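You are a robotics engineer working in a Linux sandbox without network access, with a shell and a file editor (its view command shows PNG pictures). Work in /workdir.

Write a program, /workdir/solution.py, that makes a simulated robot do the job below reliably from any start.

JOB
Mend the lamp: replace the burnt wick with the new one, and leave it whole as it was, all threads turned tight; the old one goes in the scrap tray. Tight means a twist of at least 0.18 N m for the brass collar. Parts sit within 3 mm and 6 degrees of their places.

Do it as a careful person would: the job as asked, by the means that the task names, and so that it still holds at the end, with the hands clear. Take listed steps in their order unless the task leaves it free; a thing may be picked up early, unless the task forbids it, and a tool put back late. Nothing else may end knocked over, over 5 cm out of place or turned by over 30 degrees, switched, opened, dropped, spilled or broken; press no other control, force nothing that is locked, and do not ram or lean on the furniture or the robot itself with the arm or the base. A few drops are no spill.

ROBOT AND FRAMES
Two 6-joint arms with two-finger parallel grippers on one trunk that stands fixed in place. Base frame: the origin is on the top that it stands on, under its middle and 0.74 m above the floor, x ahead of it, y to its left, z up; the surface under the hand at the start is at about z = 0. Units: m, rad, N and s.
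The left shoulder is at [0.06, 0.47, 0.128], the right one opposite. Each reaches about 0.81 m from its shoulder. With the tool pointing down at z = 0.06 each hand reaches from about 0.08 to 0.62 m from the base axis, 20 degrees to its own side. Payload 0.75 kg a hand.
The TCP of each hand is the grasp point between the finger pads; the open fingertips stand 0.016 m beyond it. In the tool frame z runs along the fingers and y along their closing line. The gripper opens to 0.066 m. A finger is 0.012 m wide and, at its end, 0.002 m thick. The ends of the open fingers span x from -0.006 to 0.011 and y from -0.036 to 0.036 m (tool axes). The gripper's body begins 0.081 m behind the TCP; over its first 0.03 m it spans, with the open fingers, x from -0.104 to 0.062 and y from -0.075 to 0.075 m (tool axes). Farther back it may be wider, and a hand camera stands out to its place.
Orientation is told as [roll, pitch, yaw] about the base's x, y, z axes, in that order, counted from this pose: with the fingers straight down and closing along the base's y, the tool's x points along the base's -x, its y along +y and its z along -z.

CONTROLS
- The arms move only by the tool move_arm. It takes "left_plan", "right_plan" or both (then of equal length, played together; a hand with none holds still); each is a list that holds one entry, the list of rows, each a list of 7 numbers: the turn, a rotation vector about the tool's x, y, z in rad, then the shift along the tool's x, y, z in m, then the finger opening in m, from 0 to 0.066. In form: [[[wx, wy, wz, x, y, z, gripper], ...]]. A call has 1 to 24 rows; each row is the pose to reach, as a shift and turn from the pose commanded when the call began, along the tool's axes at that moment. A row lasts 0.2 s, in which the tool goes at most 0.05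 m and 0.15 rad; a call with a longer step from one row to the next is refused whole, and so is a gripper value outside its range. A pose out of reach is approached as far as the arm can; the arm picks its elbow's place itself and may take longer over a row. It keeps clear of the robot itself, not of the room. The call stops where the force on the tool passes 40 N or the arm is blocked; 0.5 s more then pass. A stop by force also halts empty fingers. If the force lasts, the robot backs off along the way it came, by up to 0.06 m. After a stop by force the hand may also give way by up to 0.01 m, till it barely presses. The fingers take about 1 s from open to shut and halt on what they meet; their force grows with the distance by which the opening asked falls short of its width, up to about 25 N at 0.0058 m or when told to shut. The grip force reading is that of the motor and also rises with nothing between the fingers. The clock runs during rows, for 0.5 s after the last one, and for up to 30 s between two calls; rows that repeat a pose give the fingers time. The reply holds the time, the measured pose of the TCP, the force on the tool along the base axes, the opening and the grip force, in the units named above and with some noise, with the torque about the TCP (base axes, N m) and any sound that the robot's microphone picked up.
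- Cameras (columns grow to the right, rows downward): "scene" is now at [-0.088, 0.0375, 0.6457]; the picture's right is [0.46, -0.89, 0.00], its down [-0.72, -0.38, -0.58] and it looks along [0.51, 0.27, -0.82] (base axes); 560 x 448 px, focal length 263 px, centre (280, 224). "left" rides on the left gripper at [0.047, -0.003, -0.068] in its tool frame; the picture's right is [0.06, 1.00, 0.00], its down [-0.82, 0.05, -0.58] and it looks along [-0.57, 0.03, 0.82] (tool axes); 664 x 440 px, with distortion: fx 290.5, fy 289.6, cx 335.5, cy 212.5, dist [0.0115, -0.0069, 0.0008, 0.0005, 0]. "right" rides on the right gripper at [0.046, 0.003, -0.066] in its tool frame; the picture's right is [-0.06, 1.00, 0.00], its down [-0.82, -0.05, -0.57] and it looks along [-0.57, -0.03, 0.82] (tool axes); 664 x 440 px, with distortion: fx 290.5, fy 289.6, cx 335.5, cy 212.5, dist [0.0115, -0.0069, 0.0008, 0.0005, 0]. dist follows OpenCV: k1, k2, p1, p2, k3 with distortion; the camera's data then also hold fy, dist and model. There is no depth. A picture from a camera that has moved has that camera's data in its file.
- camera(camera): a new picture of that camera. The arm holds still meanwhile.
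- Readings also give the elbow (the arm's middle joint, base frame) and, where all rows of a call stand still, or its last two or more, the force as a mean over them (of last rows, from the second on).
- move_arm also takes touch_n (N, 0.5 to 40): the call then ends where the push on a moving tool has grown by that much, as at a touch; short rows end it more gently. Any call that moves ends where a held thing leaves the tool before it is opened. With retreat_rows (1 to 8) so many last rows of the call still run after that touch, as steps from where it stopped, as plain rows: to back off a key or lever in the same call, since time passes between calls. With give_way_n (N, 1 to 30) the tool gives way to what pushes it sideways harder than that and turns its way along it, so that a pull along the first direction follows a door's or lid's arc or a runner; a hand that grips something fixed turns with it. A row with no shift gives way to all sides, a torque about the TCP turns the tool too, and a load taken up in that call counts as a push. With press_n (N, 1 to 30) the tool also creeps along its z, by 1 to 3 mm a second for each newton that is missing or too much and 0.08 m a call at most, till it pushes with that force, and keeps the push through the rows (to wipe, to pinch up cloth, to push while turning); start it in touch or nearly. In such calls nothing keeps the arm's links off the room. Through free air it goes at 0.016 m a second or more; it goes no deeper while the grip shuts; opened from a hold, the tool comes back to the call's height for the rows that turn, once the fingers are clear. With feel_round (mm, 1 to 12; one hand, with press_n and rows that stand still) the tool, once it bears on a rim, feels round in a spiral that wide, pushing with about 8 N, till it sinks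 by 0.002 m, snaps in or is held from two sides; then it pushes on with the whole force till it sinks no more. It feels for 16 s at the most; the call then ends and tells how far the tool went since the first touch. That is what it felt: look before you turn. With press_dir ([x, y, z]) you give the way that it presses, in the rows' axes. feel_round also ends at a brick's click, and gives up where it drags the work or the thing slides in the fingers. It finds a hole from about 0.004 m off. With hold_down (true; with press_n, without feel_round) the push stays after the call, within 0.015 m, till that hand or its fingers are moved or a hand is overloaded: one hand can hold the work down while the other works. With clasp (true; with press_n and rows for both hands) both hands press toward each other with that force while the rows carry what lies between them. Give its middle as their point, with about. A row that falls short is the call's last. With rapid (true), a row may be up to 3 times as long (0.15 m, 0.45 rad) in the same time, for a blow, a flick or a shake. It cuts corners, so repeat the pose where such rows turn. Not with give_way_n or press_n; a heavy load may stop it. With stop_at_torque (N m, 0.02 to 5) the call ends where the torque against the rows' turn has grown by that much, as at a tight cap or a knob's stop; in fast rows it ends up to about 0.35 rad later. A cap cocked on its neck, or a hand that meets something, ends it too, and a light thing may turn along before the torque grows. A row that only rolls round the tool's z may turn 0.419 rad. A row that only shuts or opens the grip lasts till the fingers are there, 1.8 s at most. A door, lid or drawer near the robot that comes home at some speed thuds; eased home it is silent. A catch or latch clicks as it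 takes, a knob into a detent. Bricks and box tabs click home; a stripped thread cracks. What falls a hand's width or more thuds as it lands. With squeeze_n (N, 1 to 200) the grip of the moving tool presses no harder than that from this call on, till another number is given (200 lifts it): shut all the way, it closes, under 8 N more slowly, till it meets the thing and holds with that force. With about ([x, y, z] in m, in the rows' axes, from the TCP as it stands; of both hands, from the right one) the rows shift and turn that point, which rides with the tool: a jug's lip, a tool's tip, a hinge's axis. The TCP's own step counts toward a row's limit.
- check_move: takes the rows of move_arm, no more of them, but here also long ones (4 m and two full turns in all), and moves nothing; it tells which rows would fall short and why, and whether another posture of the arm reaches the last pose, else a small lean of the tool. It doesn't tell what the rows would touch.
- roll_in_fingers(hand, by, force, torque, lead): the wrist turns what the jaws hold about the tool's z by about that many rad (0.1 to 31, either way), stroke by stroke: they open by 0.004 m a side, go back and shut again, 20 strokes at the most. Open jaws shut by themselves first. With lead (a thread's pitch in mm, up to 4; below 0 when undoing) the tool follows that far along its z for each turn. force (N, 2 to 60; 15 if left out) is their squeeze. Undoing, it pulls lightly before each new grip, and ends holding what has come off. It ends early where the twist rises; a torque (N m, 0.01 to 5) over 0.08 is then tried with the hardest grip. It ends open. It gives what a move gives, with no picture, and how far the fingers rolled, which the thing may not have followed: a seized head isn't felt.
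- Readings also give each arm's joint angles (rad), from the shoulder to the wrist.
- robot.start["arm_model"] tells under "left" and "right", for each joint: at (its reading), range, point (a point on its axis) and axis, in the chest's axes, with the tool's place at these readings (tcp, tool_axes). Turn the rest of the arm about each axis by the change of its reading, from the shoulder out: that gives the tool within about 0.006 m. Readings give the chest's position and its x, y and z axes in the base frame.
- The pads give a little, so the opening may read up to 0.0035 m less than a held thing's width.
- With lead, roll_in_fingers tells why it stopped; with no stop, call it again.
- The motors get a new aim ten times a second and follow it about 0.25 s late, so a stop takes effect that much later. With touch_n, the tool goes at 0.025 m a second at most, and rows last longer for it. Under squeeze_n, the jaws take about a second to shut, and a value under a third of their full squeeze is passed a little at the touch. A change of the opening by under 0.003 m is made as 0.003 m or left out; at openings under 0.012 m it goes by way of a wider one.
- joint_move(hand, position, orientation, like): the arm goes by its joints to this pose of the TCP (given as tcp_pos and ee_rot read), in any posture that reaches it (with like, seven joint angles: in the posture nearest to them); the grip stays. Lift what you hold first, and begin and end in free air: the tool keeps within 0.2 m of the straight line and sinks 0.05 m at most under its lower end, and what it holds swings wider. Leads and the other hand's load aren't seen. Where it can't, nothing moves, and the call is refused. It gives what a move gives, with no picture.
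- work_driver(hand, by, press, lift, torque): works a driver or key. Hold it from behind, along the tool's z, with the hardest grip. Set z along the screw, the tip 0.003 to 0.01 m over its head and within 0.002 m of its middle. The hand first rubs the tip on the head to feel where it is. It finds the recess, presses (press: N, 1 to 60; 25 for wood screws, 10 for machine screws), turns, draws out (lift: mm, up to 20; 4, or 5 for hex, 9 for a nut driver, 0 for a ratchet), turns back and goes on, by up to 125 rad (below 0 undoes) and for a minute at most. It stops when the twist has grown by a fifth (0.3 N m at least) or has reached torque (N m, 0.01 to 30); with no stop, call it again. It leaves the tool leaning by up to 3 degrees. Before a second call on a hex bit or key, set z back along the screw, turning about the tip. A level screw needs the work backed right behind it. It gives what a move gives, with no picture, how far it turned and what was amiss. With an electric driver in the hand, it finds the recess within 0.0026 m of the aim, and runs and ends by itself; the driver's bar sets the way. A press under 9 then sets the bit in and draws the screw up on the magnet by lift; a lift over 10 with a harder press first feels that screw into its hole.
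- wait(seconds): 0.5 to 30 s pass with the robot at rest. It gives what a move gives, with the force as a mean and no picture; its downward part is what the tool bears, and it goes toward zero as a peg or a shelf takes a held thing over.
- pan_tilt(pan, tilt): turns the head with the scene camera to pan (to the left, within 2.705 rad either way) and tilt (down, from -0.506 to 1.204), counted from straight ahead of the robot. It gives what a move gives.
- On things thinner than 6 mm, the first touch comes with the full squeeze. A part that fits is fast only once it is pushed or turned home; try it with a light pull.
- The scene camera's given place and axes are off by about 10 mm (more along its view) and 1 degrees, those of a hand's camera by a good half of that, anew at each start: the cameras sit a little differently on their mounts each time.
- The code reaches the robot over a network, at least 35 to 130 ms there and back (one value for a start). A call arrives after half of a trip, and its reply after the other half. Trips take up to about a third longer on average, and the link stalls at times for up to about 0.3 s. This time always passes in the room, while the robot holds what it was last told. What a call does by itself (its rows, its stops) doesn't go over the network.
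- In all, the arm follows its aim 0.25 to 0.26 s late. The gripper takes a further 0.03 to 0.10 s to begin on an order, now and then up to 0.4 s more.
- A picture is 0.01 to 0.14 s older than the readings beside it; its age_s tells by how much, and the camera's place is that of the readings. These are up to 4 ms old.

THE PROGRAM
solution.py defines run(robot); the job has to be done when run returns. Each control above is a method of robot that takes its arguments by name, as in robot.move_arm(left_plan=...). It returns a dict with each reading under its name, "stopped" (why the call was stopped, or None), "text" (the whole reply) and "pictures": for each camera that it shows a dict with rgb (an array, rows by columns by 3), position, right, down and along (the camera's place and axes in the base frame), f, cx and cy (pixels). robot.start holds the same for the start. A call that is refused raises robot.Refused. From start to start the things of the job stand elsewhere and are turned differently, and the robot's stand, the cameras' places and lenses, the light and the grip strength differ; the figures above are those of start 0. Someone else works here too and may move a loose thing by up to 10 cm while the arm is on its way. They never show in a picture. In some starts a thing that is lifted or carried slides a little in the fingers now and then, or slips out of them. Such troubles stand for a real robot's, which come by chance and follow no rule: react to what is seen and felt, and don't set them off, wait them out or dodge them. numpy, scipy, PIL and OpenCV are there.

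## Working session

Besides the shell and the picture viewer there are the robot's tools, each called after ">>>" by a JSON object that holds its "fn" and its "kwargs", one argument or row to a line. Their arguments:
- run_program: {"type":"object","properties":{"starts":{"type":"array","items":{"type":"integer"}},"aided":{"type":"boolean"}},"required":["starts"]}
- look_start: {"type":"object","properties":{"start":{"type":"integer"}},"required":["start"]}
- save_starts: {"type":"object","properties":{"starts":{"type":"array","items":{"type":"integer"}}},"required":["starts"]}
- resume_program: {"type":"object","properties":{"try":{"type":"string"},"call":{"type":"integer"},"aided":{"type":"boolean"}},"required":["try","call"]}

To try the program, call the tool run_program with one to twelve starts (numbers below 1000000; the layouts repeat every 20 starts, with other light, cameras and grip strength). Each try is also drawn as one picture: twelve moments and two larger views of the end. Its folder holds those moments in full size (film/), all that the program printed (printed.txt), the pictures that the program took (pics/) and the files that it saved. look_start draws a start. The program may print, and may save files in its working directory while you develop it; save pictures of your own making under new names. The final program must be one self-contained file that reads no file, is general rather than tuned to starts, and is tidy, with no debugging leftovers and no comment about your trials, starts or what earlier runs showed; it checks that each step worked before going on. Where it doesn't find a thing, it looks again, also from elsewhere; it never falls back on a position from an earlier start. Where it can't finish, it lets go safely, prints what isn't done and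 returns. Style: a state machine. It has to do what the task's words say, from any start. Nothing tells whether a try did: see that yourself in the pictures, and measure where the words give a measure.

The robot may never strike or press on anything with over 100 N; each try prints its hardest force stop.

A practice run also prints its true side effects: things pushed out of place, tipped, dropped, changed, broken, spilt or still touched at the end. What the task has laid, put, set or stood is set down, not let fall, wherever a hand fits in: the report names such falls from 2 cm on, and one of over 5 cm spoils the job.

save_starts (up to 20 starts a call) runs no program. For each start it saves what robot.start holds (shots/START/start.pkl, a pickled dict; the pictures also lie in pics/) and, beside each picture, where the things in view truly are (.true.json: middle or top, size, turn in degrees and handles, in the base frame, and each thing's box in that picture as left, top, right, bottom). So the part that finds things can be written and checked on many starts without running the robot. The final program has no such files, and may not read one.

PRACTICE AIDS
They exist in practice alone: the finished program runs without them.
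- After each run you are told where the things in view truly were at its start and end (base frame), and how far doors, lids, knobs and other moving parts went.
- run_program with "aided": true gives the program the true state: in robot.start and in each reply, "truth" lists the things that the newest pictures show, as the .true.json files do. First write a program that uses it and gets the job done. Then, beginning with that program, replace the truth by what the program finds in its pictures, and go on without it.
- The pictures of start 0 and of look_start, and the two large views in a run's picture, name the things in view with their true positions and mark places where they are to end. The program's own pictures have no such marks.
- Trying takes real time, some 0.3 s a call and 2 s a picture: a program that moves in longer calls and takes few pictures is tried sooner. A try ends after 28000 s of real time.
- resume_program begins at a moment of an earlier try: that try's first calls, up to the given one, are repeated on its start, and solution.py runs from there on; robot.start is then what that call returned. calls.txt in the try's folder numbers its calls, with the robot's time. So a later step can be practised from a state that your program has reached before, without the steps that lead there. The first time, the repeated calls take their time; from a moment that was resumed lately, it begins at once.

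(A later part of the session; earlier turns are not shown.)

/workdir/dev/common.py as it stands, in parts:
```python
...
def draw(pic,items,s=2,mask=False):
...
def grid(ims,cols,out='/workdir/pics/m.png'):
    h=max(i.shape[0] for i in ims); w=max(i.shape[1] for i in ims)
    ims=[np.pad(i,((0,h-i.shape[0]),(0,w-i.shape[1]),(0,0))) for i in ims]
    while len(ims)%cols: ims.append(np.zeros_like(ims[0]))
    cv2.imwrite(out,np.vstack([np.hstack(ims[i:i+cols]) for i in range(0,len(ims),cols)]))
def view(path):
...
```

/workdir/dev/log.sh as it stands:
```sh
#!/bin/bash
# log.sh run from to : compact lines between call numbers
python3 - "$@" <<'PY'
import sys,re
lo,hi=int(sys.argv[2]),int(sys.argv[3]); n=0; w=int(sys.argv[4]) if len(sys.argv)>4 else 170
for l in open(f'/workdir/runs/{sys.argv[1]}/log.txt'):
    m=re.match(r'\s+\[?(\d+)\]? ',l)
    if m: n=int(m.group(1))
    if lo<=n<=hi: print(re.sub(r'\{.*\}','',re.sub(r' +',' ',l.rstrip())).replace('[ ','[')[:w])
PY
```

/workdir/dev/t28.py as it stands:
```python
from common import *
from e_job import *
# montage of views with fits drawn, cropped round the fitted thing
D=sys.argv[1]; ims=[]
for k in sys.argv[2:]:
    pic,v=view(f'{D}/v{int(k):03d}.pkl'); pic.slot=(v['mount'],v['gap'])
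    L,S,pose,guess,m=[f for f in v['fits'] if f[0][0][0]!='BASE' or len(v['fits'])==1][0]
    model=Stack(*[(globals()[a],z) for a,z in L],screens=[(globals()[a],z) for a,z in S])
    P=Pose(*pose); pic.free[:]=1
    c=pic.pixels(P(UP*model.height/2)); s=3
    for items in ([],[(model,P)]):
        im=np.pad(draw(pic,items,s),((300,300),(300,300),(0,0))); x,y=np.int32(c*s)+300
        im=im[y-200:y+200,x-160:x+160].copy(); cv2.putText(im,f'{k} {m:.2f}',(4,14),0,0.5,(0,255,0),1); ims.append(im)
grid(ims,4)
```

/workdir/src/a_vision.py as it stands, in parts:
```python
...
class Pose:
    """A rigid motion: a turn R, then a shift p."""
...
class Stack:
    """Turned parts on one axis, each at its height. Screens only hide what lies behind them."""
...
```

>>> {"fn": "run_program", "kwargs": {
  "starts": [10,11,12,13,14,15,16,17,18,19],
  "aided": true
}}

```text
start 10: the program ran to its end; ended at 507 s after 419 calls; force stops 0; side effects: none; picture: runs/019_start10/film.png
truly, at the start (base frame, m): new wick middle [0.263, -0.082, 0.034], turned -28.0 degrees; flame cone middle [0.295, 0.1, 0.124], turned -90.0 degrees; glass chimney middle [0.295, 0.1, 0.174], turned -90.0 degrees; brass collar middle [0.295, 0.1, 0.105], turned -90.0 degrees; burnt wick middle [0.295, 0.1, 0.106], turned -90.0 degrees; lamp scrap top [0.255, 0.41, 0.004], turned -90.0 degrees; scrap tray middle [0.255, 0.41, 0.011], turned -90.0 degrees; oil lamp base middle [0.295, 0.1, 0.05], turned -90.0 degrees; leaflet middle [0.583, 0.224, 0.133], turned -97.0 degrees; wick holder middle [0.235, -0.2, 0.017], turned -90.0 degrees
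truly, at the end (base frame, m): flame cone middle [0.292, 0.105, 0.124], turned -92.0 degrees; glass chimney middle [0.292, 0.105, 0.174], turned -91.0 degrees; brass collar middle [0.292, 0.105, 0.105], turned -5.0 degrees; burnt wick middle [0.253, 0.411, 0.038], turned -48.0 degrees; lamp scrap top [0.255, 0.41, 0.004], turned -90.0 degrees; scrap tray middle [0.255, 0.41, 0.011], turned -90.0 degrees; wick holder middle [0.235, -0.2, 0.017], turned -90.0 degrees; oil lamp base middle [0.292, 0.105, 0.05], turned -90.0 degrees; leaflet middle [0.583, 0.224, 0.133], turned -97.0 degrees
TROUBLE 9 the glass chimney is not seen in the lamp
TROUBLE 17 the glass chimney is not seen in the lamp
TROUBLE 25 the glass chimney is not seen in the lamp
The lamp is whole again with its new wick, and the burnt one is in the scrap tray.

start 11: the program ran to its end; ended at 465 s after 377 calls; force stops 0; side effects: none; picture: runs/019_start11/film.png
truly, at the start (base frame, m): new wick middle [0.087, -0.101, 0.034], turned -23.0 degrees; flame cone middle [0.295, 0.15, 0.124], turned -90.0 degrees; glass chimney middle [0.295, 0.15, 0.174], turned -90.0 degrees; brass collar middle [0.295, 0.15, 0.105], turned -90.0 degrees; burnt wick middle [0.295, 0.15, 0.106], turned -90.0 degrees; lamp scrap top [0.255, 0.46, 0.004], turned -90.0 degrees; scrap tray middle [0.255, 0.46, 0.011], turned -90.0 degrees; oil lamp base middle [0.295, 0.15, 0.05], turned -90.0 degrees; leaflet middle [0.507, 0.194, 0.133], turned -93.0 degrees; wick holder middle [0.235, -0.15, 0.017], turned -90.0 degrees
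truly, at the end (base frame, m): flame cone middle [0.293, 0.153, 0.124], turned -89.0 degrees; glass chimney middle [0.293, 0.153, 0.174], turned -90.0 degrees; brass collar middle [0.294, 0.153, 0.105], turned 8.0 degrees; burnt wick middle [0.253, 0.458, 0.038], turned -41.0 degrees; lamp scrap top [0.255, 0.46, 0.004], turned -90.0 degrees; scrap tray middle [0.255, 0.46, 0.011], turned -90.0 degrees; oil lamp base middle [0.294, 0.153, 0.05], turned -90.0 degrees; wick holder middle [0.235, -0.15, 0.017], turned -90.0 degrees; leaflet middle [0.507, 0.194, 0.133], turned -93.0 degrees
The lamp is whole again with its new wick, and the burnt one is in the scrap tray.

start 12: the program ran to its end; ended at 457 s after 372 calls; force stops 0; side effects: none; picture: runs/019_start12/film.png
truly, at the start (base frame, m): new wick middle [0.272, -0.01, 0.034], turned -175.0 degrees; flame cone middle [0.295, 0.15, 0.124], turned -90.0 degrees; glass chimney middle [0.295, 0.15, 0.174], turned -90.0 degrees; brass collar middle [0.295, 0.15, 0.105], turned -90.0 degrees; lamp scrap top [0.255, 0.46, 0.004], turned -90.0 degrees; scrap tray middle [0.255, 0.46, 0.011], turned -90.0 degrees; oil lamp base middle [0.295, 0.15, 0.05], turned -90.0 degrees; leaflet middle [0.553, 0.175, 0.133], turned -93.0 degrees; wick holder middle [0.235, -0.15, 0.017], turned -90.0 degrees
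truly, at the end (base frame, m): flame cone middle [0.292, 0.157, 0.124], turned -91.0 degrees; glass chimney middle [0.292, 0.157, 0.174], turned -89.0 degrees; brass collar middle [0.293, 0.156, 0.105], turned 10.0 degrees; burnt wick middle [0.253, 0.459, 0.038], turned -38.0 degrees; lamp scrap top [0.255, 0.46, 0.004], turned -90.0 degrees; scrap tray middle [0.255, 0.46, 0.011], turned -90.0 degrees; oil lamp base middle [0.293, 0.156, 0.05], turned -88.0 degrees; wick holder middle [0.235, -0.15, 0.017], turned -90.0 degrees
TROUBLE 329 the glass chimney does not stand where it did
The lamp is whole again with its new wick, and the burnt one is in the scrap tray.

start 13: the program crashed; ended at 256 s after 216 calls; force stops 0; side effects: none; picture: runs/019_start13/film.png
truly, at the start (base frame, m): new wick middle [0.226, -0.041, 0.034], turned -169.0 degrees; flame cone middle [0.295, 0.15, 0.124], turned -90.0 degrees; glass chimney middle [0.295, 0.15, 0.174], turned -90.0 degrees; brass collar middle [0.295, 0.15, 0.105], turned -90.0 degrees; burnt wick middle [0.295, 0.15, 0.106], turned -90.0 degrees; lamp scrap top [0.255, 0.46, 0.004], turned -90.0 degrees; oil lamp base middle [0.295, 0.15, 0.05], turned -90.0 degrees; scrap tray middle [0.255, 0.46, 0.011], turned -90.0 degrees; leaflet middle [0.555, 0.176, 0.133], turned -84.0 degrees; wick holder middle [0.235, -0.15, 0.017], turned -90.0 degrees
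truly, at the end (base frame, m): new wick middle [0.293, 0.153, 0.106], turned -153.0 degrees; flame cone middle [0.127, 0.133, 0.018], turned -115.0 degrees; glass chimney middle [0.213, 0.272, 0.068], turned -88.0 degrees; brass collar middle [0.14, 0.037, 0.014], turned -152.0 degrees; burnt wick middle [0.254, 0.459, 0.038], turned -44.0 degrees; lamp scrap top [0.255, 0.46, 0.004], turned -90.0 degrees; scrap tray middle [0.255, 0.46, 0.011], turned -90.0 degrees; oil lamp base middle [0.294, 0.152, 0.05], turned -89.0 degrees; wick holder middle [0.235, -0.15, 0.017], turned -90.0 degrees
TROUBLE 208 the brass collar slipped out of the fingers
TROUBLE 212 a pose is out of the left arm's reach
TROUBLE 212 a pose is out of the left arm's reach
TROUBLE 212 a pose is out of the left arm's reach
TROUBLE 212 a pose is out of the left arm's reach
TROUBLE 212 a pose is out of the left arm's reach
Traceback (most recent call last):
  File "solution.py", line 1640, in run
    state=state()
  File "solution.py", line 1538, in give_up
    undone += ["the collar has not been tightened"] * (not self.tight) + ["the top part sits askew"] * self.askew
                                                                         ~~~~~~~~~~~~~~~~~~~~~~~~~~~~^~~~~~~~~~~~
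TypeError: can't multiply sequence by non-int of type 'numpy.bool'

start 14: the program ran to its end; ended at 460 s after 367 calls; force stops 0; side effects: none; picture: runs/019_start14/film.png
truly, at the start (base frame, m): new wick middle [0.326, -0.093, 0.034], turned 10.0 degrees; flame cone middle [0.295, 0.15, 0.124], turned -90.0 degrees; glass chimney middle [0.295, 0.15, 0.174], turned -90.0 degrees; brass collar middle [0.295, 0.15, 0.105], turned -90.0 degrees; burnt wick middle [0.295, 0.15, 0.106], turned -90.0 degrees; lamp scrap top [0.255, 0.46, 0.004], turned -90.0 degrees; oil lamp base middle [0.295, 0.15, 0.05], turned -90.0 degrees; scrap tray middle [0.255, 0.46, 0.011], turned -90.0 degrees; wick holder middle [0.235, -0.15, 0.017], turned -90.0 degrees
truly, at the end (base frame, m): flame cone middle [0.292, 0.154, 0.124], turned -90.0 degrees; glass chimney middle [0.292, 0.153, 0.174], turned -89.0 degrees; brass collar middle [0.292, 0.153, 0.105], turned -6.0 degrees; burnt wick middle [0.256, 0.461, 0.038], turned -39.0 degrees; lamp scrap top [0.255, 0.46, 0.004], turned -90.0 degrees; scrap tray middle [0.255, 0.46, 0.011], turned -90.0 degrees; oil lamp base middle [0.292, 0.153, 0.05], turned -90.0 degrees; wick holder middle [0.235, -0.15, 0.017], turned -90.0 degrees
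The lamp is whole again with its new wick, and the burnt one is in the scrap tray.

start 15: the program ran to its end; ended at 474 s after 373 calls; force stops 0; side effects: none; picture: runs/019_start15/film.png
truly, at the start (base frame, m): new wick middle [0.151, -0.008, 0.034], turned -63.0 degrees; flame cone middle [0.295, 0.05, 0.124], turned -90.0 degrees; glass chimney middle [0.295, 0.05, 0.174], turned -90.0 degrees; brass collar middle [0.295, 0.05, 0.105], turned -90.0 degrees; burnt wick middle [0.295, 0.05, 0.106], turned -90.0 degrees; lamp scrap top [0.255, 0.36, 0.004], turned -90.0 degrees; oil lamp base middle [0.295, 0.05, 0.05], turned -90.0 degrees; leaflet middle [0.517, 0.181, 0.133], turned -100.0 degrees; scrap tray middle [0.255, 0.36, 0.011], turned -90.0 degrees; wick holder middle [0.235, -0.25, 0.017], turned -90.0 degrees
truly, at the end (base frame, m): flame cone middle [0.293, 0.055, 0.124], turned -84.0 degrees; glass chimney middle [0.293, 0.056, 0.174], turned -88.0 degrees; brass collar middle [0.293, 0.055, 0.105], turned 1.0 degrees; burnt wick middle [0.254, 0.36, 0.038], turned -59.0 degrees; lamp scrap top [0.255, 0.36, 0.004], turned -90.0 degrees; scrap tray middle [0.255, 0.36, 0.011], turned -90.0 degrees; wick holder middle [0.235, -0.25, 0.017], turned -90.0 degrees; leaflet middle [0.517, 0.181, 0.133], turned -100.0 degrees; oil lamp base middle [0.293, 0.055, 0.05], turned -93.0 degrees
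TROUBLE 159 the new wick does not stand where it did
The lamp is whole again with its new wick, and the burnt one is in the scrap tray.

start 16: the program ran to its end; ended at 433 s after 356 calls; force stops 0; side effects: none; picture: runs/019_start16/film.png
truly, at the start (base frame, m): new wick middle [0.189, -0.011, 0.034], turned 133.0 degrees; flame cone middle [0.295, 0.15, 0.124], turned -90.0 degrees; glass chimney middle [0.295, 0.15, 0.174], turned -90.0 degrees; brass collar middle [0.295, 0.15, 0.105], turned -90.0 degrees; lamp scrap top [0.255, 0.46, 0.004], turned -90.0 degrees; scrap tray middle [0.255, 0.46, 0.011], turned -90.0 degrees; leaflet middle [0.526, 0.19, 0.133], turned -98.0 degrees; oil lamp base middle [0.295, 0.15, 0.05], turned -90.0 degrees; wick holder middle [0.235, -0.15, 0.017], turned -90.0 degrees
truly, at the end (base frame, m): flame cone middle [0.289, 0.162, 0.124], turned -67.0 degrees; glass chimney middle [0.289, 0.161, 0.174], turned -90.0 degrees; brass collar middle [0.29, 0.161, 0.105], turned 11.0 degrees; burnt wick middle [0.255, 0.459, 0.038], turned -39.0 degrees; lamp scrap top [0.255, 0.46, 0.004], turned -90.0 degrees; scrap tray middle [0.255, 0.46, 0.011], turned -90.0 degrees; oil lamp base middle [0.29, 0.161, 0.05], turned -86.0 degrees; leaflet middle [0.526, 0.19, 0.133], turned -98.0 degrees; wick holder middle [0.235, -0.15, 0.017], turned -90.0 degrees
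The lamp is whole again with its new wick, and the burnt one is in the scrap tray.

start 17: the program ran to its end; ended at 319 s after 185 calls; force stops 0; side effects: none; picture: runs/019_start17/film.png
truly, at the start (base frame, m): new wick middle [0.092, -0.024, 0.034], turned 27.0 degrees; flame cone middle [0.295, 0.15, 0.124], turned -90.0 degrees; glass chimney middle [0.295, 0.15, 0.174], turned -90.0 degrees; brass collar middle [0.295, 0.15, 0.105], turned -90.0 degrees; burnt wick middle [0.295, 0.15, 0.106], turned -90.0 degrees; lamp scrap top [0.255, 0.46, 0.004], turned -90.0 degrees; oil lamp base middle [0.295, 0.15, 0.05], turned -90.0 degrees; scrap tray middle [0.255, 0.46, 0.011], turned -90.0 degrees; leaflet middle [0.563, 0.211, 0.133], turned -96.0 degrees; wick holder middle [0.235, -0.15, 0.017], turned -90.0 degrees
truly, at the end (base frame, m): new wick middle [0.092, -0.024, 0.034], turned 27.0 degrees; flame cone middle [0.134, 0.292, 0.018], turned -103.0 degrees; glass chimney middle [0.295, 0.291, 0.068], turned -74.0 degrees; brass collar middle [0.124, 0.22, 0.014], turned -139.0 degrees; burnt wick middle [0.294, 0.153, 0.106], turned -90.0 degrees; lamp scrap top [0.255, 0.46, 0.004], turned -90.0 degrees; scrap tray middle [0.255, 0.46, 0.011], turned -90.0 degrees; oil lamp base middle [0.294, 0.153, 0.05], turned -90.0 degrees; wick holder middle [0.235, -0.15, 0.017], turned -90.0 degrees
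TROUBLE 104 the brass collar slipped out of the fingers
TROUBLE 113 the brass collar does not lie where it did
TROUBLE 124 the brass collar does not lie where it did
TROUBLE 155 the fingers missed the brass collar
TROUBLE 162 the brass collar does not lie where it did
TROUBLE 169 the brass collar does not lie where it did
TROUBLE 180 the brass collar does not lie where it did
Not done: the burnt wick is not in the scrap tray; the brass collar is not in place over a new wick; the flame cone is not in place over a new wick; the glass chimney is not in place over a new wick; the new wick is not in the lamp; the brass collar is not in the lamp; the flame cone is not in the lamp; the glass chimney is not in the lamp; the collar has not been tightened

start 18: the program ran to its end; ended at 437 s after 357 calls; force stops 0; side effects: none; picture: runs/019_start18/film.png
truly, at the start (base frame, m): new wick middle [0.183, -0.013, 0.034], turned 135.0 degrees; flame cone middle [0.295, 0.15, 0.124], turned -90.0 degrees; glass chimney middle [0.295, 0.15, 0.174], turned -90.0 degrees; brass collar middle [0.295, 0.15, 0.105], turned -90.0 degrees; burnt wick middle [0.295, 0.15, 0.106], turned -90.0 degrees; lamp scrap top [0.255, 0.46, 0.004], turned -90.0 degrees; scrap tray middle [0.255, 0.46, 0.011], turned -90.0 degrees; oil lamp base middle [0.295, 0.15, 0.05], turned -90.0 degrees; leaflet middle [0.538, 0.165, 0.133], turned -104.0 degrees; wick holder middle [0.235, -0.15, 0.017], turned -90.0 degrees
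truly, at the end (base frame, m): flame cone middle [0.293, 0.153, 0.124], turned -90.0 degrees; glass chimney middle [0.292, 0.152, 0.174], turned -90.0 degrees; brass collar middle [0.293, 0.153, 0.105], turned 9.0 degrees; burnt wick middle [0.257, 0.461, 0.038], turned -40.0 degrees; lamp scrap top [0.255, 0.46, 0.004], turned -90.0 degrees; scrap tray middle [0.255, 0.46, 0.011], turned -90.0 degrees; oil lamp base middle [0.293, 0.153, 0.05], turned -91.0 degrees; wick holder middle [0.235, -0.15, 0.017], turned -90.0 degrees
The lamp is whole again with its new wick, and the burnt one is in the scrap tray.

start 19: the program crashed; ended at 332 s after 285 calls; force stops 0; side effects: none; picture: runs/019_start19/film.png
truly, at the start (base frame, m): new wick middle [0.315, -0.063, 0.034], turned 20.0 degrees; flame cone middle [0.295, 0.05, 0.124], turned -90.0 degrees; glass chimney middle [0.295, 0.05, 0.174], turned -90.0 degrees; brass collar middle [0.295, 0.05, 0.105], turned -90.0 degrees; burnt wick middle [0.295, 0.05, 0.106], turned -90.0 degrees; lamp scrap top [0.255, 0.36, 0.004], turned -90.0 degrees; oil lamp base middle [0.295, 0.05, 0.05], turned -90.0 degrees; wick holder middle [0.235, -0.25, 0.017], turned -90.0 degrees; scrap tray middle [0.255, 0.36, 0.011], turned -90.0 degrees; leaflet middle [0.518, 0.172, 0.133], turned -83.0 degrees
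truly, at the end (base frame, m): new wick middle [0.295, 0.054, 0.106], turned 11.0 degrees; flame cone middle [0.124, 0.189, 0.018], turned -106.0 degrees; glass chimney middle [0.281, 0.189, 0.068], turned -81.0 degrees; brass collar middle [0.132, 0.337, 0.014], turned -146.0 degrees; burnt wick middle [0.253, 0.359, 0.038], turned -58.0 degrees; lamp scrap top [0.255, 0.36, 0.004], turned -90.0 degrees; scrap tray middle [0.255, 0.36, 0.011], turned -90.0 degrees; wick holder middle [0.235, -0.25, 0.017], turned -90.0 degrees; leaflet middle [0.518, 0.172, 0.133], turned -83.0 degrees
TROUBLE 241 the hand does not come to rest over the brass collar
TROUBLE 250 the brass collar is not between the fingers
TROUBLE 258 the brass collar is not between the fingers
TROUBLE 266 the brass collar is not between the fingers
TROUBLE 274 the brass collar is not between the fingers
TROUBLE 282 the brass collar is not between the fingers
Traceback (most recent call last):
  File "solution.py", line 1640, in run
    state=state()
  File "solution.py", line 1538, in give_up
    undone += ["the collar has not been tightened"] * (not self.tight) + ["the top part sits askew"] * self.askew
                                                                         ~~~~~~~~~~~~~~~~~~~~~~~~~~~~^~~~~~~~~~~~
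TypeError: can't multiply sequence by non-int of type 'numpy.bool'
```

```bash
cd /workdir; dev/sum.sh 019 | cut -c1-420
```

```text
== 019_start10
survey0 lift_off1 [TROUBLE 9 the glass chimney is not seen in the lamp] retreat9 seek10 lift_off12 [TROUBLE 17 the glass chimney is not seen in the lamp] retreat17 seek18 lift_off20 [TROUBLE 25 the glass chimney is not seen in the lamp] retreat25 seek26 lift_off28 park39 lift_off53 park63 unscrew79 park140 lift_off154 scrap167 pick_up184 pass_on198 pick_up212 fit224 pick_up257 fit266 tighten290 pick_up342 fit352 pick
== 019_start11
survey0 lift_off1 park11 lift_off25 park34 unscrew50 park105 lift_off120 scrap130 pick_up147 pass_on163 pick_up180 fit191 pick_up215 fit224 tighten251 pick_up301 fit311 pick_up338 fit347 finish374
== 019_start12
survey0 lift_off1 park14 lift_off29 park39 unscrew54 park113 lift_off127 scrap139 pick_up154 fit169 pick_up199 fit208 tighten234 pick_up288 fit300 pick_up326 [TROUBLE 329 the glass chimney does not stand where it did] retreat329 seek330 pick_up337 fit348 finish369
== 019_start13
survey0 lift_off1 park15 lift_off29 park39 unscrew53 park108 lift_off123 scrap136 pick_up154 fit170 pick_up198 fit207 [TROUBLE 208 the brass collar slipped out of the fingers] retreat208 seek209 pick_up212 [TROUBLE 212 a pose is out of the left arm's reach] retreat212 pick_up212 [TROUBLE 212 a pose is out of the left arm's reach] retreat212 pick_up212 [TROUBLE 212 a pose is out of the left arm's reach] retreat212 pic
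   slide 207 pick_up COL 20 -> 45 tilt 0
== 019_start14
survey0 lift_off1 park13 lift_off27 park36 unscrew51 park103 lift_off117 scrap128 pick_up144 pass_on159 pick_up176 fit187 pick_up215 fit224 tighten248 pick_up295 fit305 pick_up333 fit342 finish364
== 019_start15
survey0 lift_off2 park16 lift_off31 park41 unscrew57 park111 lift_off126 scrap136 pick_up154 [TROUBLE 159 the new wick does not stand where it did] retreat159 seek159 pick_up170 fit179 pick_up204 fit213 tighten240 pick_up293 fit305 pick_up336 fit347 finish370
== 019_start16
survey0 lift_off1 park16 lift_off29 park38 unscrew53 park112 lift_off127 scrap137 pick_up154 fit169 pick_up196 fit207 tighten234 pick_up281 fit291 pick_up319 fit328 finish353
== 019_start17
survey0 lift_off1 park13 lift_off29 park38 unscrew52 park101 [TROUBLE 104 the brass collar slipped out of the fingers] retreat104 seek104 pick_up110 [TROUBLE 113 the brass collar does not lie where it did] retreat113 seek114 pick_up121 [TROUBLE 124 the brass collar does not lie where it did] retreat124 seek124 pick_up139 [TROUBLE 155 the fingers missed the brass collar] retreat155 seek156 pick_up159 [TROUBLE 162 the 
== 019_start18
survey0 lift_off1 park12 lift_off27 park36 unscrew51 park105 lift_off121 scrap133 pick_up151 fit166 pick_up198 fit207 tighten233 pick_up286 fit296 pick_up320 fit329 finish354
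== 019_start19
survey0 lift_off3 park16 lift_off29 park38 unscrew53 park108 lift_off122 scrap132 pick_up148 pass_on163 pick_up180 fit196 pick_up229 [TROUBLE 241 the hand does not come to rest over the brass collar] retreat241 pick_up242 [TROUBLE 250 the brass collar is not between the fingers] retreat250 pick_up250 [TROUBLE 258 the brass collar is not between the fingers] retreat258 pick_up258 [TROUBLE 266 the brass collar is not b
```

```bash
cd /workdir; dev/log.sh 019_start13 205 216 200; echo; dev/log.sh 019_start19 232 250 200
```

```text
 205 l shut.relax n=1 p=[160.5 39.8 20.6] ax=[-0.0 0.1] s=-0.00 gap=65.5 b=-4.4 tz=-0.02
 206 l grasp.shut n=1 p=[160.4 39.5 20.6] ax=[-0.0 0.0] s=-0.01 gap=54.0 b=-2.7 tz=-0.01 
 207 l pick_up n=4 p=[160.1 39.8 44.7] ax=[-0.0 -0.1] s=-0.01 gap=55.2 b=-6.7 tz=0.03 | COL(144, 38) z0 y-149 t0
STATE fit call 207
 208 l fit.travel n=8 p=[159.8 40.7 49.9] ax=[-0.2 0.2] s=-0.01 gap=0.0 b=-3.3 tz=-0.01 stopped in row 1 (left hand): the held thing left the tool; | COL(140, 37) z0 y-152 t0
TROUBLE 208 the brass collar slipped out of the fingers
STATE retreat call 208
 209 l retreat.back_off n=2 p=[160.5 37.6 69.4] ax=[-0.1 -0.6] s=-0.01 gap=0.0 b=-7.9 tz=-0.01
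STATE seek call 209
 210 l recognise.travel n=6 p=[155.8 56.7 272.0] ax=[0.2 -0.3] s=0.00 gap=66.0 b=-1.5 tz=-0.05
 211 l recognise.travel n=1 p=[156.8 54.8 270.5] ax=[-0.0 0.0] s=-0.01 gap=66.0 b=-1.3 tz=0.05
 [212] COLLAR m=0.83 s=0.83 n=71 at=[154.4 41.1 32.7] d=[0.1 0.1 0.4] tilt=[-0.1 -0.2]
 [212] COLLAR m=0.69 s=0.69 n=208 at=[154.8 38.6 -0.7] d=[-0.0 -1.1 0.3] tilt=[0.9 9.8]
 [212] COLLAR m=0.53 s=0.54 n=80 at=[71.2 2.7 21.8] d=[0.7 -3.3 0.4] tilt=[-53.8 -0.2]
STATE pick_up call 212
TROUBLE 212 a pose is out of the left arm's reach
STATE retreat call 212
STATE pick_up call 212
TROUBLE 212 a pose is out of the left arm's reach
STATE retreat call 212
STATE pick_up call 212
TROUBLE 212 a pose is out of the left arm's reach
STATE retreat call 212
STATE pick_up call 212
TROUBLE 212 a pose is out of the left arm's reach
STATE retreat call 212
STATE pick_up call 212
TROUBLE 212 a pose is out of the left arm's reach
STATE give_up call 212
 213 l give_up.open n=1 p=[157.3 53.5 270.9] ax=[-0.1 0.0] s=-0.01 gap=66.0 b=-1.4 tz=0.06
 214 l stand_aside.travel n=19 p=[240.4 459.1 279.6] ax=[-0.2 -0.3] s=-0.01 gap=66.0 b=-4.3 tz=0.01
 215 l stand_aside.travel n=1 p=[240.3 459.6 280.0] ax=[-0.1 -0.1] s=-0.00 gap=66.0 b=-4.1 tz=-0.07
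 216 r give_up.open n=1 p=[301.1 -470.1 324.9] ax=[-0.6 -0.3] s=0.00 gap=66.0 b=-4.4 tz=-0.03

 [232] COLLAR m=0.60 s=0.64 n=460 at=[123.7 285.4 1.4] d=[3.5 23.2 0.4] tilt=[0.6 -0.2]
 233 l reach_for.travel n=7 p=[123.3 285.4 72.4] ax=[0.1 0.1] s=0.80 gap=66.0 b=-2.0 tz=-0.08
 234 l reach_for.travel n=1 p=[123.6 286.2 60.0] ax=[-0.1 -0.3] s=0.80 gap=66.0 b=-1.4 tz=0.01
 [235] COLLAR m=0.07 s=0.14 n=451 at=[128.7 314.2 -4.5] d=[4.2 29.1 -5.4] tilt=[-0.8 -0.2]
 [235] COLLAR m=0.68 s=0.68 n=430 at=[132.4 329.3 1.2] d=[-0.0 0.0 -0.0] tilt=[0.3 -0.3]
 [235] COLLAR m=0.21 s=0.22 n=81 at=[127.5 185.3 -1.9] d=[1.5 0.0 -2.1] tilt=[-1.0 -3.3]
 236 l reach_for.travel n=1 p=[123.8 286.5 64.8] ax=[0.1 -0.2] s=0.80 gap=66.0 b=-8.4 tz=0.00
 TEXT 237 ["left hand out of reach, approached as far as the arm can: row 7 (row 7: the arm would meet the robot's body; short by 0.007 m and 0.087 rad)"]
 237 l reach_for.travel n=7 p=[130.5 321.8 64.9] ax=[0.0 0.3] s=1.15 gap=66.0 b=-3.2 tz=-0.01
 TEXT 238 ["left hand out of reach, approached as far as the arm can: row 1 (row 1: the arm would meet the robot's body; short by 0.01 m and 0.087 rad)"]
 238 l reach_for.travel n=1 p=[130.5 322.0 64.8] ax=[0.0 0.3] s=1.15 gap=66.0 b=-3.8 tz=-0.03
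 [239] COLLAR m=0.65 s=0.65 n=470 at=[131.9 330.0 0.8] d=[-0.7 0.6 -0.2] tilt=[0.1 0.4]
 TEXT 240 ["left hand out of reach, approached as far as the arm can: row 1 (row 1: the arm would meet the robot's body; short by 0.01 m and 0.07 rad)"]
 240 l reach_for.travel n=1 p=[130.3 322.3 64.7] ax=[-0.1 0.4] s=1.14 gap=66.0 b=-2.7 tz=-0.05
 [241] COLLAR m=0.64 s=0.64 n=470 at=[131.5 330.3 0.8] d=[-0.2 -0.1 0.0] tilt=[0.2 0.3]
TROUBLE 241 the hand does not come to rest over the brass collar
STATE retreat call 241
 242 l retreat.back_off n=1 p=[130.5 323.7 65.8] ax=[-0.0 0.5] s=1.14 gap=66.0 b=-8.4 tz=0.00
STATE pick_up call 242
 243 l reach_for.travel n=1 p=[131.1 331.4 79.3] ax=[0.2 0.3] s=1.19 gap=66.0 b=-8.1 tz=-0.02
 [244] COLLAR m=0.66 s=0.67 n=433 at=[131.2 330.5 0.8] d=[-0.3 0.0 0.1] tilt=[0.3 0.2]
 TEXT 245 ["left hand out of reach, approached as far as the arm can: row 1 (row 1: the arm would meet the robot's body; short by 0.012 m and 0.017 rad)"]
 245 l reach_for.settle n=2 p=[132.4 329.3 77.4] ax=[0.6 -0.5] s=1.19 gap=66.0 b=-0.7 tz=0.01
 TEXT 246 ["left hand out of reach, approached as far as the arm can: row 1 (row 1: the arm would meet the robot's body; short by 0.013 m and 0.017 rad)"]
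 246 l reach_for.settle n=2 p=[132.4 329.4 77.3] ax=[0.6 -0.5] s=1.19 gap=66.0 b=-1.1 tz=0.00
 TEXT 247 ["left hand out of reach, approached as far as the arm can: row 1 (row 1: the arm would meet the robot's body; short by 0.015 m and 0.017 rad)"]
 247 l reach_for.settle n=2 p=[132.3 329.5 77.2] ax=[0.6 -0.5] s=1.19 gap=66.0 b=-2.0 tz=-0.01
 TEXT 248 ["left hand out of reach, approached as far as the arm can: row 1 (row 1: the arm would meet the robot's body; short by 0.013 m and 0.017 rad)"]
 248 l reach_for.settle n=2 p=[132.3 329.6 77.1] ax=[0.6 -0.5] s=1.19 gap=66.0 b=-1.8 tz=0.03
 TEXT 249 ["left hand out of reach, approached as far as the arm can: row 1 (row 1: the arm would meet the robot's body; short by 0.007 m and 0.0 rad)"]
 249 l grasp.reach_for n=8 p=[132.3 329.7 77.0] ax=[0.6 -0.5] s=1.19 gap=66.0 b=-2.2 tz=0.00
 [250] COLLAR m=0.68 s=0.68 n=438 at=[131.4 330.5 0.5] d=[0.0 -0.2 -0.3] tilt=[0.3 0.2]
TROUBLE 250 the brass collar is not between the fingers
STATE retreat call 250
STATE pick_up call 250
```

```bash
cd /workdir; dev/log.sh 019_start17 101 156 170 | grep -v "BASE m" | cut -c1-175 | head -90; dev/log.sh 019_start10 5 9 150
```

```text
 101 l unscrew.roll n=11 p=[301.6 155.6 177.2] ax=[-0.1 0.6] s=0.01 gap=54.2 b=-7.2 tz=-0.01 | COL(293, 154) z156 y-131 t1
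STATE park call 101
 102 l set_down.travel n=2 p=[301.3 156.3 201.7] ax=[-0.3 0.8] s=0.01 gap=54.2 b=-9.4 tz=0.03 | COL(292, 155) z181 y-131 t1
 [103] kept s=0.73 at=[300.8 156.9 181.8] d=[-0.1 -0.0 0.0] tilt=[0.8 -1.3]
 [103] COLLAR m=0.73 s=0.73 n=676 at=[300.8 156.9 181.8] d=[-0.1 -0.0 0.0] tilt=[0.8 -1.3]
 TEXT 104 ['heard: thud']
 104 l set_down.travel n=6 p=[141.0 155.0 205.3] ax=[0.3 -0.8] s=-0.01 gap=0.0 b=-2.9 tz=0.02 stopped in row 6 (left hand): the held thing left the tool; | COL(124, 220) 
TROUBLE 104 the brass collar slipped out of the fingers
STATE retreat call 104
STATE seek call 104
 105 l seek.travel n=6 p=[301.4 157.0 178.1] ax=[0.2 -0.2] s=0.00 gap=66.1 b=-0.6 tz=-0.01
 106 l seek.travel n=1 p=[301.3 153.1 175.5] ax=[-0.1 -0.4] s=-0.01 gap=66.1 b=-0.9 tz=-0.01
 [107] COLLAR m=0.17 s=0.22 n=441 at=[296.4 157.0 92.9] d=[-5.0 2.1 1.7] tilt=[-1.4 0.0]
 [107] COLLAR m=0.20 s=0.22 n=439 at=[297.5 157.0 93.0] d=[-4.0 2.2 1.8] tilt=[-4.8 0.2]
 [107] COLLAR m=0.23 s=0.31 n=457 at=[292.1 164.5 106.6] d=[-9.3 9.7 3.4] tilt=[6.8 -3.3]
 [107] COLLAR m=0.14 s=0.23 n=521 at=[297.8 167.6 117.6] d=[-3.6 12.8 2.4] tilt=[-7.1 -2.5]
 108 l recognise.travel n=4 p=[213.6 167.7 268.5] ax=[0.3 -0.3] s=0.00 gap=66.1 b=-7.4 tz=-0.03
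 109 l recognise.travel n=1 p=[214.7 169.6 271.3] ax=[-0.3 -0.1] s=-0.00 gap=66.1 b=-1.4 tz=0.02
 [110] COLLAR m=0.68 s=0.70 n=39 at=[382.2 158.1 29.3] d=[0.5 0.5 0.1] tilt=[-25.7 -51.2]
STATE pick_up call 110
 111 l reach_for.travel n=23 p=[349.4 92.6 172.5] ax=[14.6 28.6] s=-1.04 gap=66.1 b=-1.9 tz=-0.11
 112 l reach_for.travel n=4 p=[351.1 94.6 99.3] ax=[14.6 29.0] s=-0.93 gap=66.1 b=-1.1 tz=0.08
 [113] COLLAR m=0.07 s=0.07 n=267 at=[384.3 158.4 30.5] d=[2.1 0.3 1.2] tilt=[-26.7 -50.6]
TROUBLE 113 the brass collar does not lie where it did
STATE retreat call 113
 114 l retreat.back_off n=7 p=[351.4 95.1 161.8] ax=[14.3 29.6] s=-1.03 gap=66.1 b=-6.6 tz=-0.08
STATE seek call 114
 115 l seek.travel n=1 p=[351.4 94.9 171.2] ax=[14.3 29.4] s=-1.04 gap=66.1 b=-1.6 tz=-0.08
 116 l seek.travel n=23 p=[301.1 154.4 176.2] ax=[-0.0 0.1] s=-0.00 gap=66.1 b=-1.6 tz=-0.02
 117 l seek.travel n=1 p=[302.7 155.2 174.3] ax=[0.1 -0.2] s=-0.00 gap=66.1 b=-1.5 tz=-0.03
 [118] COLLAR m=0.17 s=0.21 n=429 at=[296.5 156.4 90.8] d=[-4.9 1.7 -0.4] tilt=[-0.5 0.0]
 [118] COLLAR m=0.20 s=0.22 n=442 at=[297.2 157.6 93.6] d=[-4.2 2.8 2.4] tilt=[-3.4 0.8]
 [118] COLLAR m=0.23 s=0.29 n=470 at=[292.9 164.2 105.4] d=[-8.6 9.4 2.3] tilt=[5.0 -1.4]
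 [118] COLLAR m=0.14 s=0.24 n=524 at=[298.5 168.0 116.9] d=[-2.9 13.3 1.7] tilt=[-8.1 -2.4]
 119 l recognise.travel n=3 p=[366.5 157.3 270.9] ax=[0.1 0.1] s=0.00 gap=66.1 b=-0.7 tz=0.03
 120 l recognise.travel n=1 p=[366.0 156.0 271.0] ax=[0.1 -0.2] s=-0.01 gap=66.1 b=-1.8 tz=0.01
 [121] COLLAR m=0.65 s=0.65 n=44 at=[270.6 130.4 22.1] d=[0.3 0.4 -0.1] tilt=[-18.6 -51.2]
 [121] COLLAR m=0.59 s=0.59 n=55 at=[380.9 204.5 29.5] d=[0.2 -0.6 0.0] tilt=[-53.6 -19.7]
STATE pick_up call 121
 122 l reach_for.travel n=20 p=[244.4 63.3 171.2] ax=[10.8 30.1] s=-0.74 gap=66.1 b=-2.0 tz=-0.07
 123 l reach_for.travel n=4 p=[248.4 65.9 98.6] ax=[11.0 30.6] s=-0.65 gap=66.1 b=-0.1 tz=-0.03
 [124] COLLAR m=0.07 s=0.07 n=339 at=[269.3 129.5 22.5] d=[-1.4 -1.0 0.4] tilt=[-18.2 -51.4]
TROUBLE 124 the brass collar does not lie where it did
STATE retreat call 124
STATE seek call 124
 125 l seek.travel n=4 p=[249.0 66.5 168.2] ax=[11.1 30.9] s=-0.74 gap=66.1 b=-7.0 tz=-0.03
 126 l seek.travel n=20 p=[300.8 155.6 178.1] ax=[-0.1 0.1] s=0.01 gap=66.1 b=-0.2 tz=0.03
 127 l seek.travel n=1 p=[302.2 153.6 176.2] ax=[0.3 -0.3] s=-0.00 gap=66.1 b=-0.2 tz=0.01
 [128] COLLAR m=0.16 s=0.21 n=431 at=[296.0 156.2 91.6] d=[-5.3 1.4 0.3] tilt=[-1.0 1.4]
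 [128] COLLAR m=0.15 s=0.27 n=462 at=[292.6 162.8 103.7] d=[-8.7 8.0 12.4] tilt=[4.6 -0.8]
 [128] COLLAR m=0.22 s=0.28 n=485 at=[293.1 163.3 106.0] d=[-8.2 8.5 2.7] tilt=[3.3 0.1]
 [128] COLLAR m=0.13 s=0.23 n=535 at=[296.3 169.3 119.0] d=[-5.1 14.5 3.7] tilt=[-3.0 -4.5]
 129 l recognise.travel n=4 p=[255.4 130.6 269.6] ax=[0.1 -0.2] s=0.00 gap=66.1 b=0.4 tz=0.00
 130 l recognise.travel n=1 p=[259.5 131.4 269.8] ax=[-0.1 0.1] s=0.00 gap=66.1 b=-1.9 tz=0.02
 132 l stand_aside.travel n=15 p=[241.4 460.3 279.4] ax=[0.4 -0.4] s=-0.01 gap=66.1 b=-1.6 tz=0.02
 133 l stand_aside.travel n=1 p=[239.9 459.3 280.1] ax=[0.0 -0.2] s=0.00 gap=66.1 b=-5.3 tz=-0.03
 137 l recognise.travel n=14 p=[135.1 622.5 271.1] ax=[-0.3 0.2] s=0.00 gap=66.1 b=-1.0 tz=-0.02
 138 l recognise.travel n=1 p=[136.3 622.1 269.6] ax=[0.3 -0.2] s=-0.00 gap=66.1 b=-1.2 tz=0.03
 [139] COLLAR m=0.90 s=0.91 n=69 at=[236.5 510.5 33.1] d=[0.3 -1.3 1.0] tilt=[-0.4 56.7]
 [139] COLLAR m=0.78 s=0.88 n=36 at=[202.1 512.3 30.7] d=[0.2 0.8 0.6] tilt=[-0.9 56.8]
STATE pick_up call 139
 140 l reach_for.travel n=22 p=[236.7 582.7 100.7] ax=[0.3 -31.9] s=0.55 gap=66.1 b=-2.2 tz=0.05
 141 l reach_for.travel n=1 p=[236.1 581.5 101.1] ax=[0.1 -32.8] s=0.54 gap=66.1 b=-1.2 tz=0.05
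 [142] COLLAR m=0.78 s=0.84 n=172 at=[242.9 512.8 37.0] d=[6.4 2.4 3.8] tilt=[-0.6 55.0]
 143 l reach_for.travel n=1 p=[242.5 572.8 85.1] ax=[0.3 -32.3] s=0.56 gap=66.1 b=-0.7 tz=-0.14
 [144] COLLAR m=0.83 s=0.84 n=204 at=[245.5 513.5 40.1] d=[2.6 0.6 3.2] tilt=[-0.4 55.5]
 145 l reach_for.settle n=1 p=[245.8 568.1 81.7] ax=[0.0 -32.4] s=0.56 gap=66.1 b=0.4 tz=-0.09
 146 l grasp.reach_for n=7 p=[245.5 540.0 40.6] ax=[0.3 -32.3] s=0.53 gap=66.1 b=0.1 tz=-0.09
 [147] COLLAR m=0.53 s=0.58 n=98 at=[249.0 508.2 36.3] d=[3.5 -5.3 -3.8] tilt=[-0.9 56.8]
 148 l reach_for.settle n=1 p=[249.4 534.3 38.2] ax=[0.6 -32.3] s=0.54 gap=66.1 b=-0.0 tz=-0.12
 [149] COLLAR m=0.69 s=0.76 n=232 at=[253.5 509.6 31.8] d=[4.5 1.4 -4.5] tilt=[-0.0 57.3]
 150 l reach_for.settle n=1 p=[252.7 535.5 37.5] ax=[-0.1 -32.4] s=0.55 gap=66.1 b=-1.7 tz=0.11
 151 l reach_for.settle n=1 p=[253.9 535.9 36.8] ax=[-0.2 -32.4] s=0.55 gap=66.1 b=-0.7 tz=-0.09
 [152] COLLAR m=0.77 s=0.78 n=233 at=[255.4 509.6 31.6] d=[1.9 0.0 -0.3] tilt=[-0.0 57.3]
 153 l reach_for.settle n=1 p=[255.9 536.5 36.0] ax=[0.1 -32.4] s=0.55 gap=66.1 b=-0.0 tz=-0.13
 154 l shut.relax n=1 p=[256.0 536.5 36.0] ax=[0.0 -32.3] s=0.55 gap=66.1 b=-3.1 tz=-0.07
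 155 l grasp.shut n=1 p=[255.9 536.6 36.0] ax=[0.0 -32.3] s=0.55 gap=0.0 b=-4.2 tz=0.04 
TROUBLE 155 the fingers missed the brass collar
STATE retreat call 155
 156 l retreat.back_off n=3 p=[255.5 536.6 62.5] ax=[-0.1 -32.2] s=0.60 gap=0.0 b=-9.4 tz=0.12
STATE seek call 156
 5 l reach_for.travel n=3 p=[294.8 101.9 274.8] ax=[-0.1 -0.1] s=-0.00 gap=66.0 b=-2.1 tz=0.03
 [6] BASE m=0.68 s=0.69 n=147 at=[294.0 104.8 1.6] d=[0.9 -0.7 1.3] tilt=[-0.9 0.5]
 [6] CHIMNEY m=0.65 s=0.66 n=234 at=[293.0 105.0 109.2] d=[0.4 -0.5 -0.9] tilt=[-0.2 -0.5]
 7 l reach_for.settle n=1 p=[292.2 101.5 265.4] ax=[-0.2 -0.1] s=-0.00 gap=66.0 b=-1.6 tz=-0.03
 8 l grasp.reach_for n=6 p=[291.3 102.5 217.4] ax=[-0.0 -0.0] s=-0.01 gap=66.0 b=-0.4 tz=0.00
 [9] BASE m=0.56 s=0.56 n=154 at=[290.0 106.3 1.7] d=[0.8 -0.8 0.9] tilt=[-0.4 0.0]
 [9] CHIMNEY m=0.39 s=0.39 n=351 at=[290.1 105.8 108.9] d=[0.7 -0.5 -0.5] tilt=[-0.0 -0.9]
 [9] CHIMNEY m=0.40 s=0.41 n=351 at=[290.1 105.8 108.9] d=[0.7 -0.5 -0.5] tilt=[0.0 -0.9]
 [9] CHIMNEY m=0.29 s=0.36 n=355 at=[288.7 109.0 107.9] d=[-0.7 2.7 -13.4] tilt=[0.9 -2.3]
 [9] CHIMNEY m=0.22 s=0.22 n=255 at=[286.9 106.3 132.8] d=[-2.4 -0.0 -0.5] tilt=[1.7 -0.3]
TROUBLE 9 the glass chimney is not seen in the lamp
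STATE retreat call 9
```

```bash
cd /workdir/dev; ls ../runs/019_start17/v1[0-8]* | tr '\n' ' '; python3 t28.py ../runs/019_start10 9 17 25 36
```

```text
../runs/019_start17/v103.pkl ../runs/019_start17/v107.pkl ../runs/019_start17/v110.pkl ../runs/019_start17/v113.pkl ../runs/019_start17/v118.pkl ../runs/019_start17/v121.pkl ../runs/019_start17/v124.pkl ../runs/019_start17/v128.pkl ../runs/019_start17/v139.pkl ../runs/019_start17/v142.pkl ../runs/019_start17/v144.pkl ../runs/019_start17/v147.pkl ../runs/019_start17/v149.pkl ../runs/019_start17/v152.pkl ../runs/019_start17/v159.pkl ../runs/019_start17/v162.pkl ../runs/019_start17/v165.pkl ../runs/019_start17/v169.pkl ../runs/019_start17/v172.pkl ../runs/019_start17/v175.pkl ../runs/019_start17/v177.pkl ../runs/019_start17/v180.pkl 
```

View /workdir/pics/m.png

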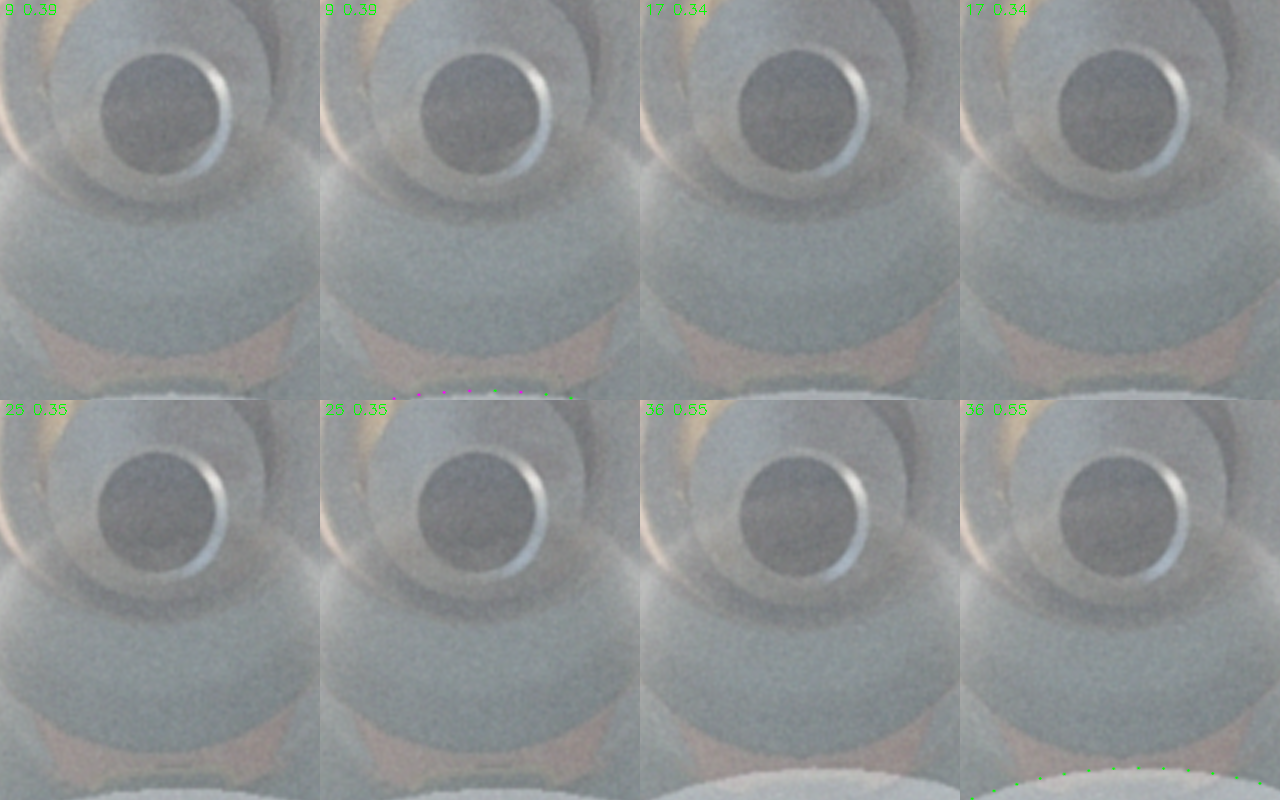

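```bash
cd /workdir/dev; cat > t31.py <<'E'
from common import *
from e_job import *
# whole views with all non-base fits drawn: args run/idx ...
ims=[]
for a in sys.argv[1:]:
    D,k=a.split('/'); pic,v=view(f'../runs/{D}/v{int(k):03d}.pkl'); pic.slot=(v['mount'],v['gap'])
    F=[f for f in v['fits'] if f[0][0][0]!='BASE'] or v['fits']; L,S,pose,guess,m=max(F,key=lambda f:f[4])
    model=Stack(*[(globals()[a],z) for a,z in L],screens=[(globals()[a],z) for a,z in S])
    im=cv2.resize(draw(pic,[(model,Pose(*pose))],2),None,fx=0.5,fy=0.5,interpolation=cv2.INTER_AREA); cv2.putText(im,f'{a} {m:.2f}',(4,14),0,0.5,(0,255,0),1); ims.append(im)
grid(ims,2)
E
python3 t31.py 019_start10/9 019_start17/110 019_start17/139 019_start13/212
```

```text
(no output)
```

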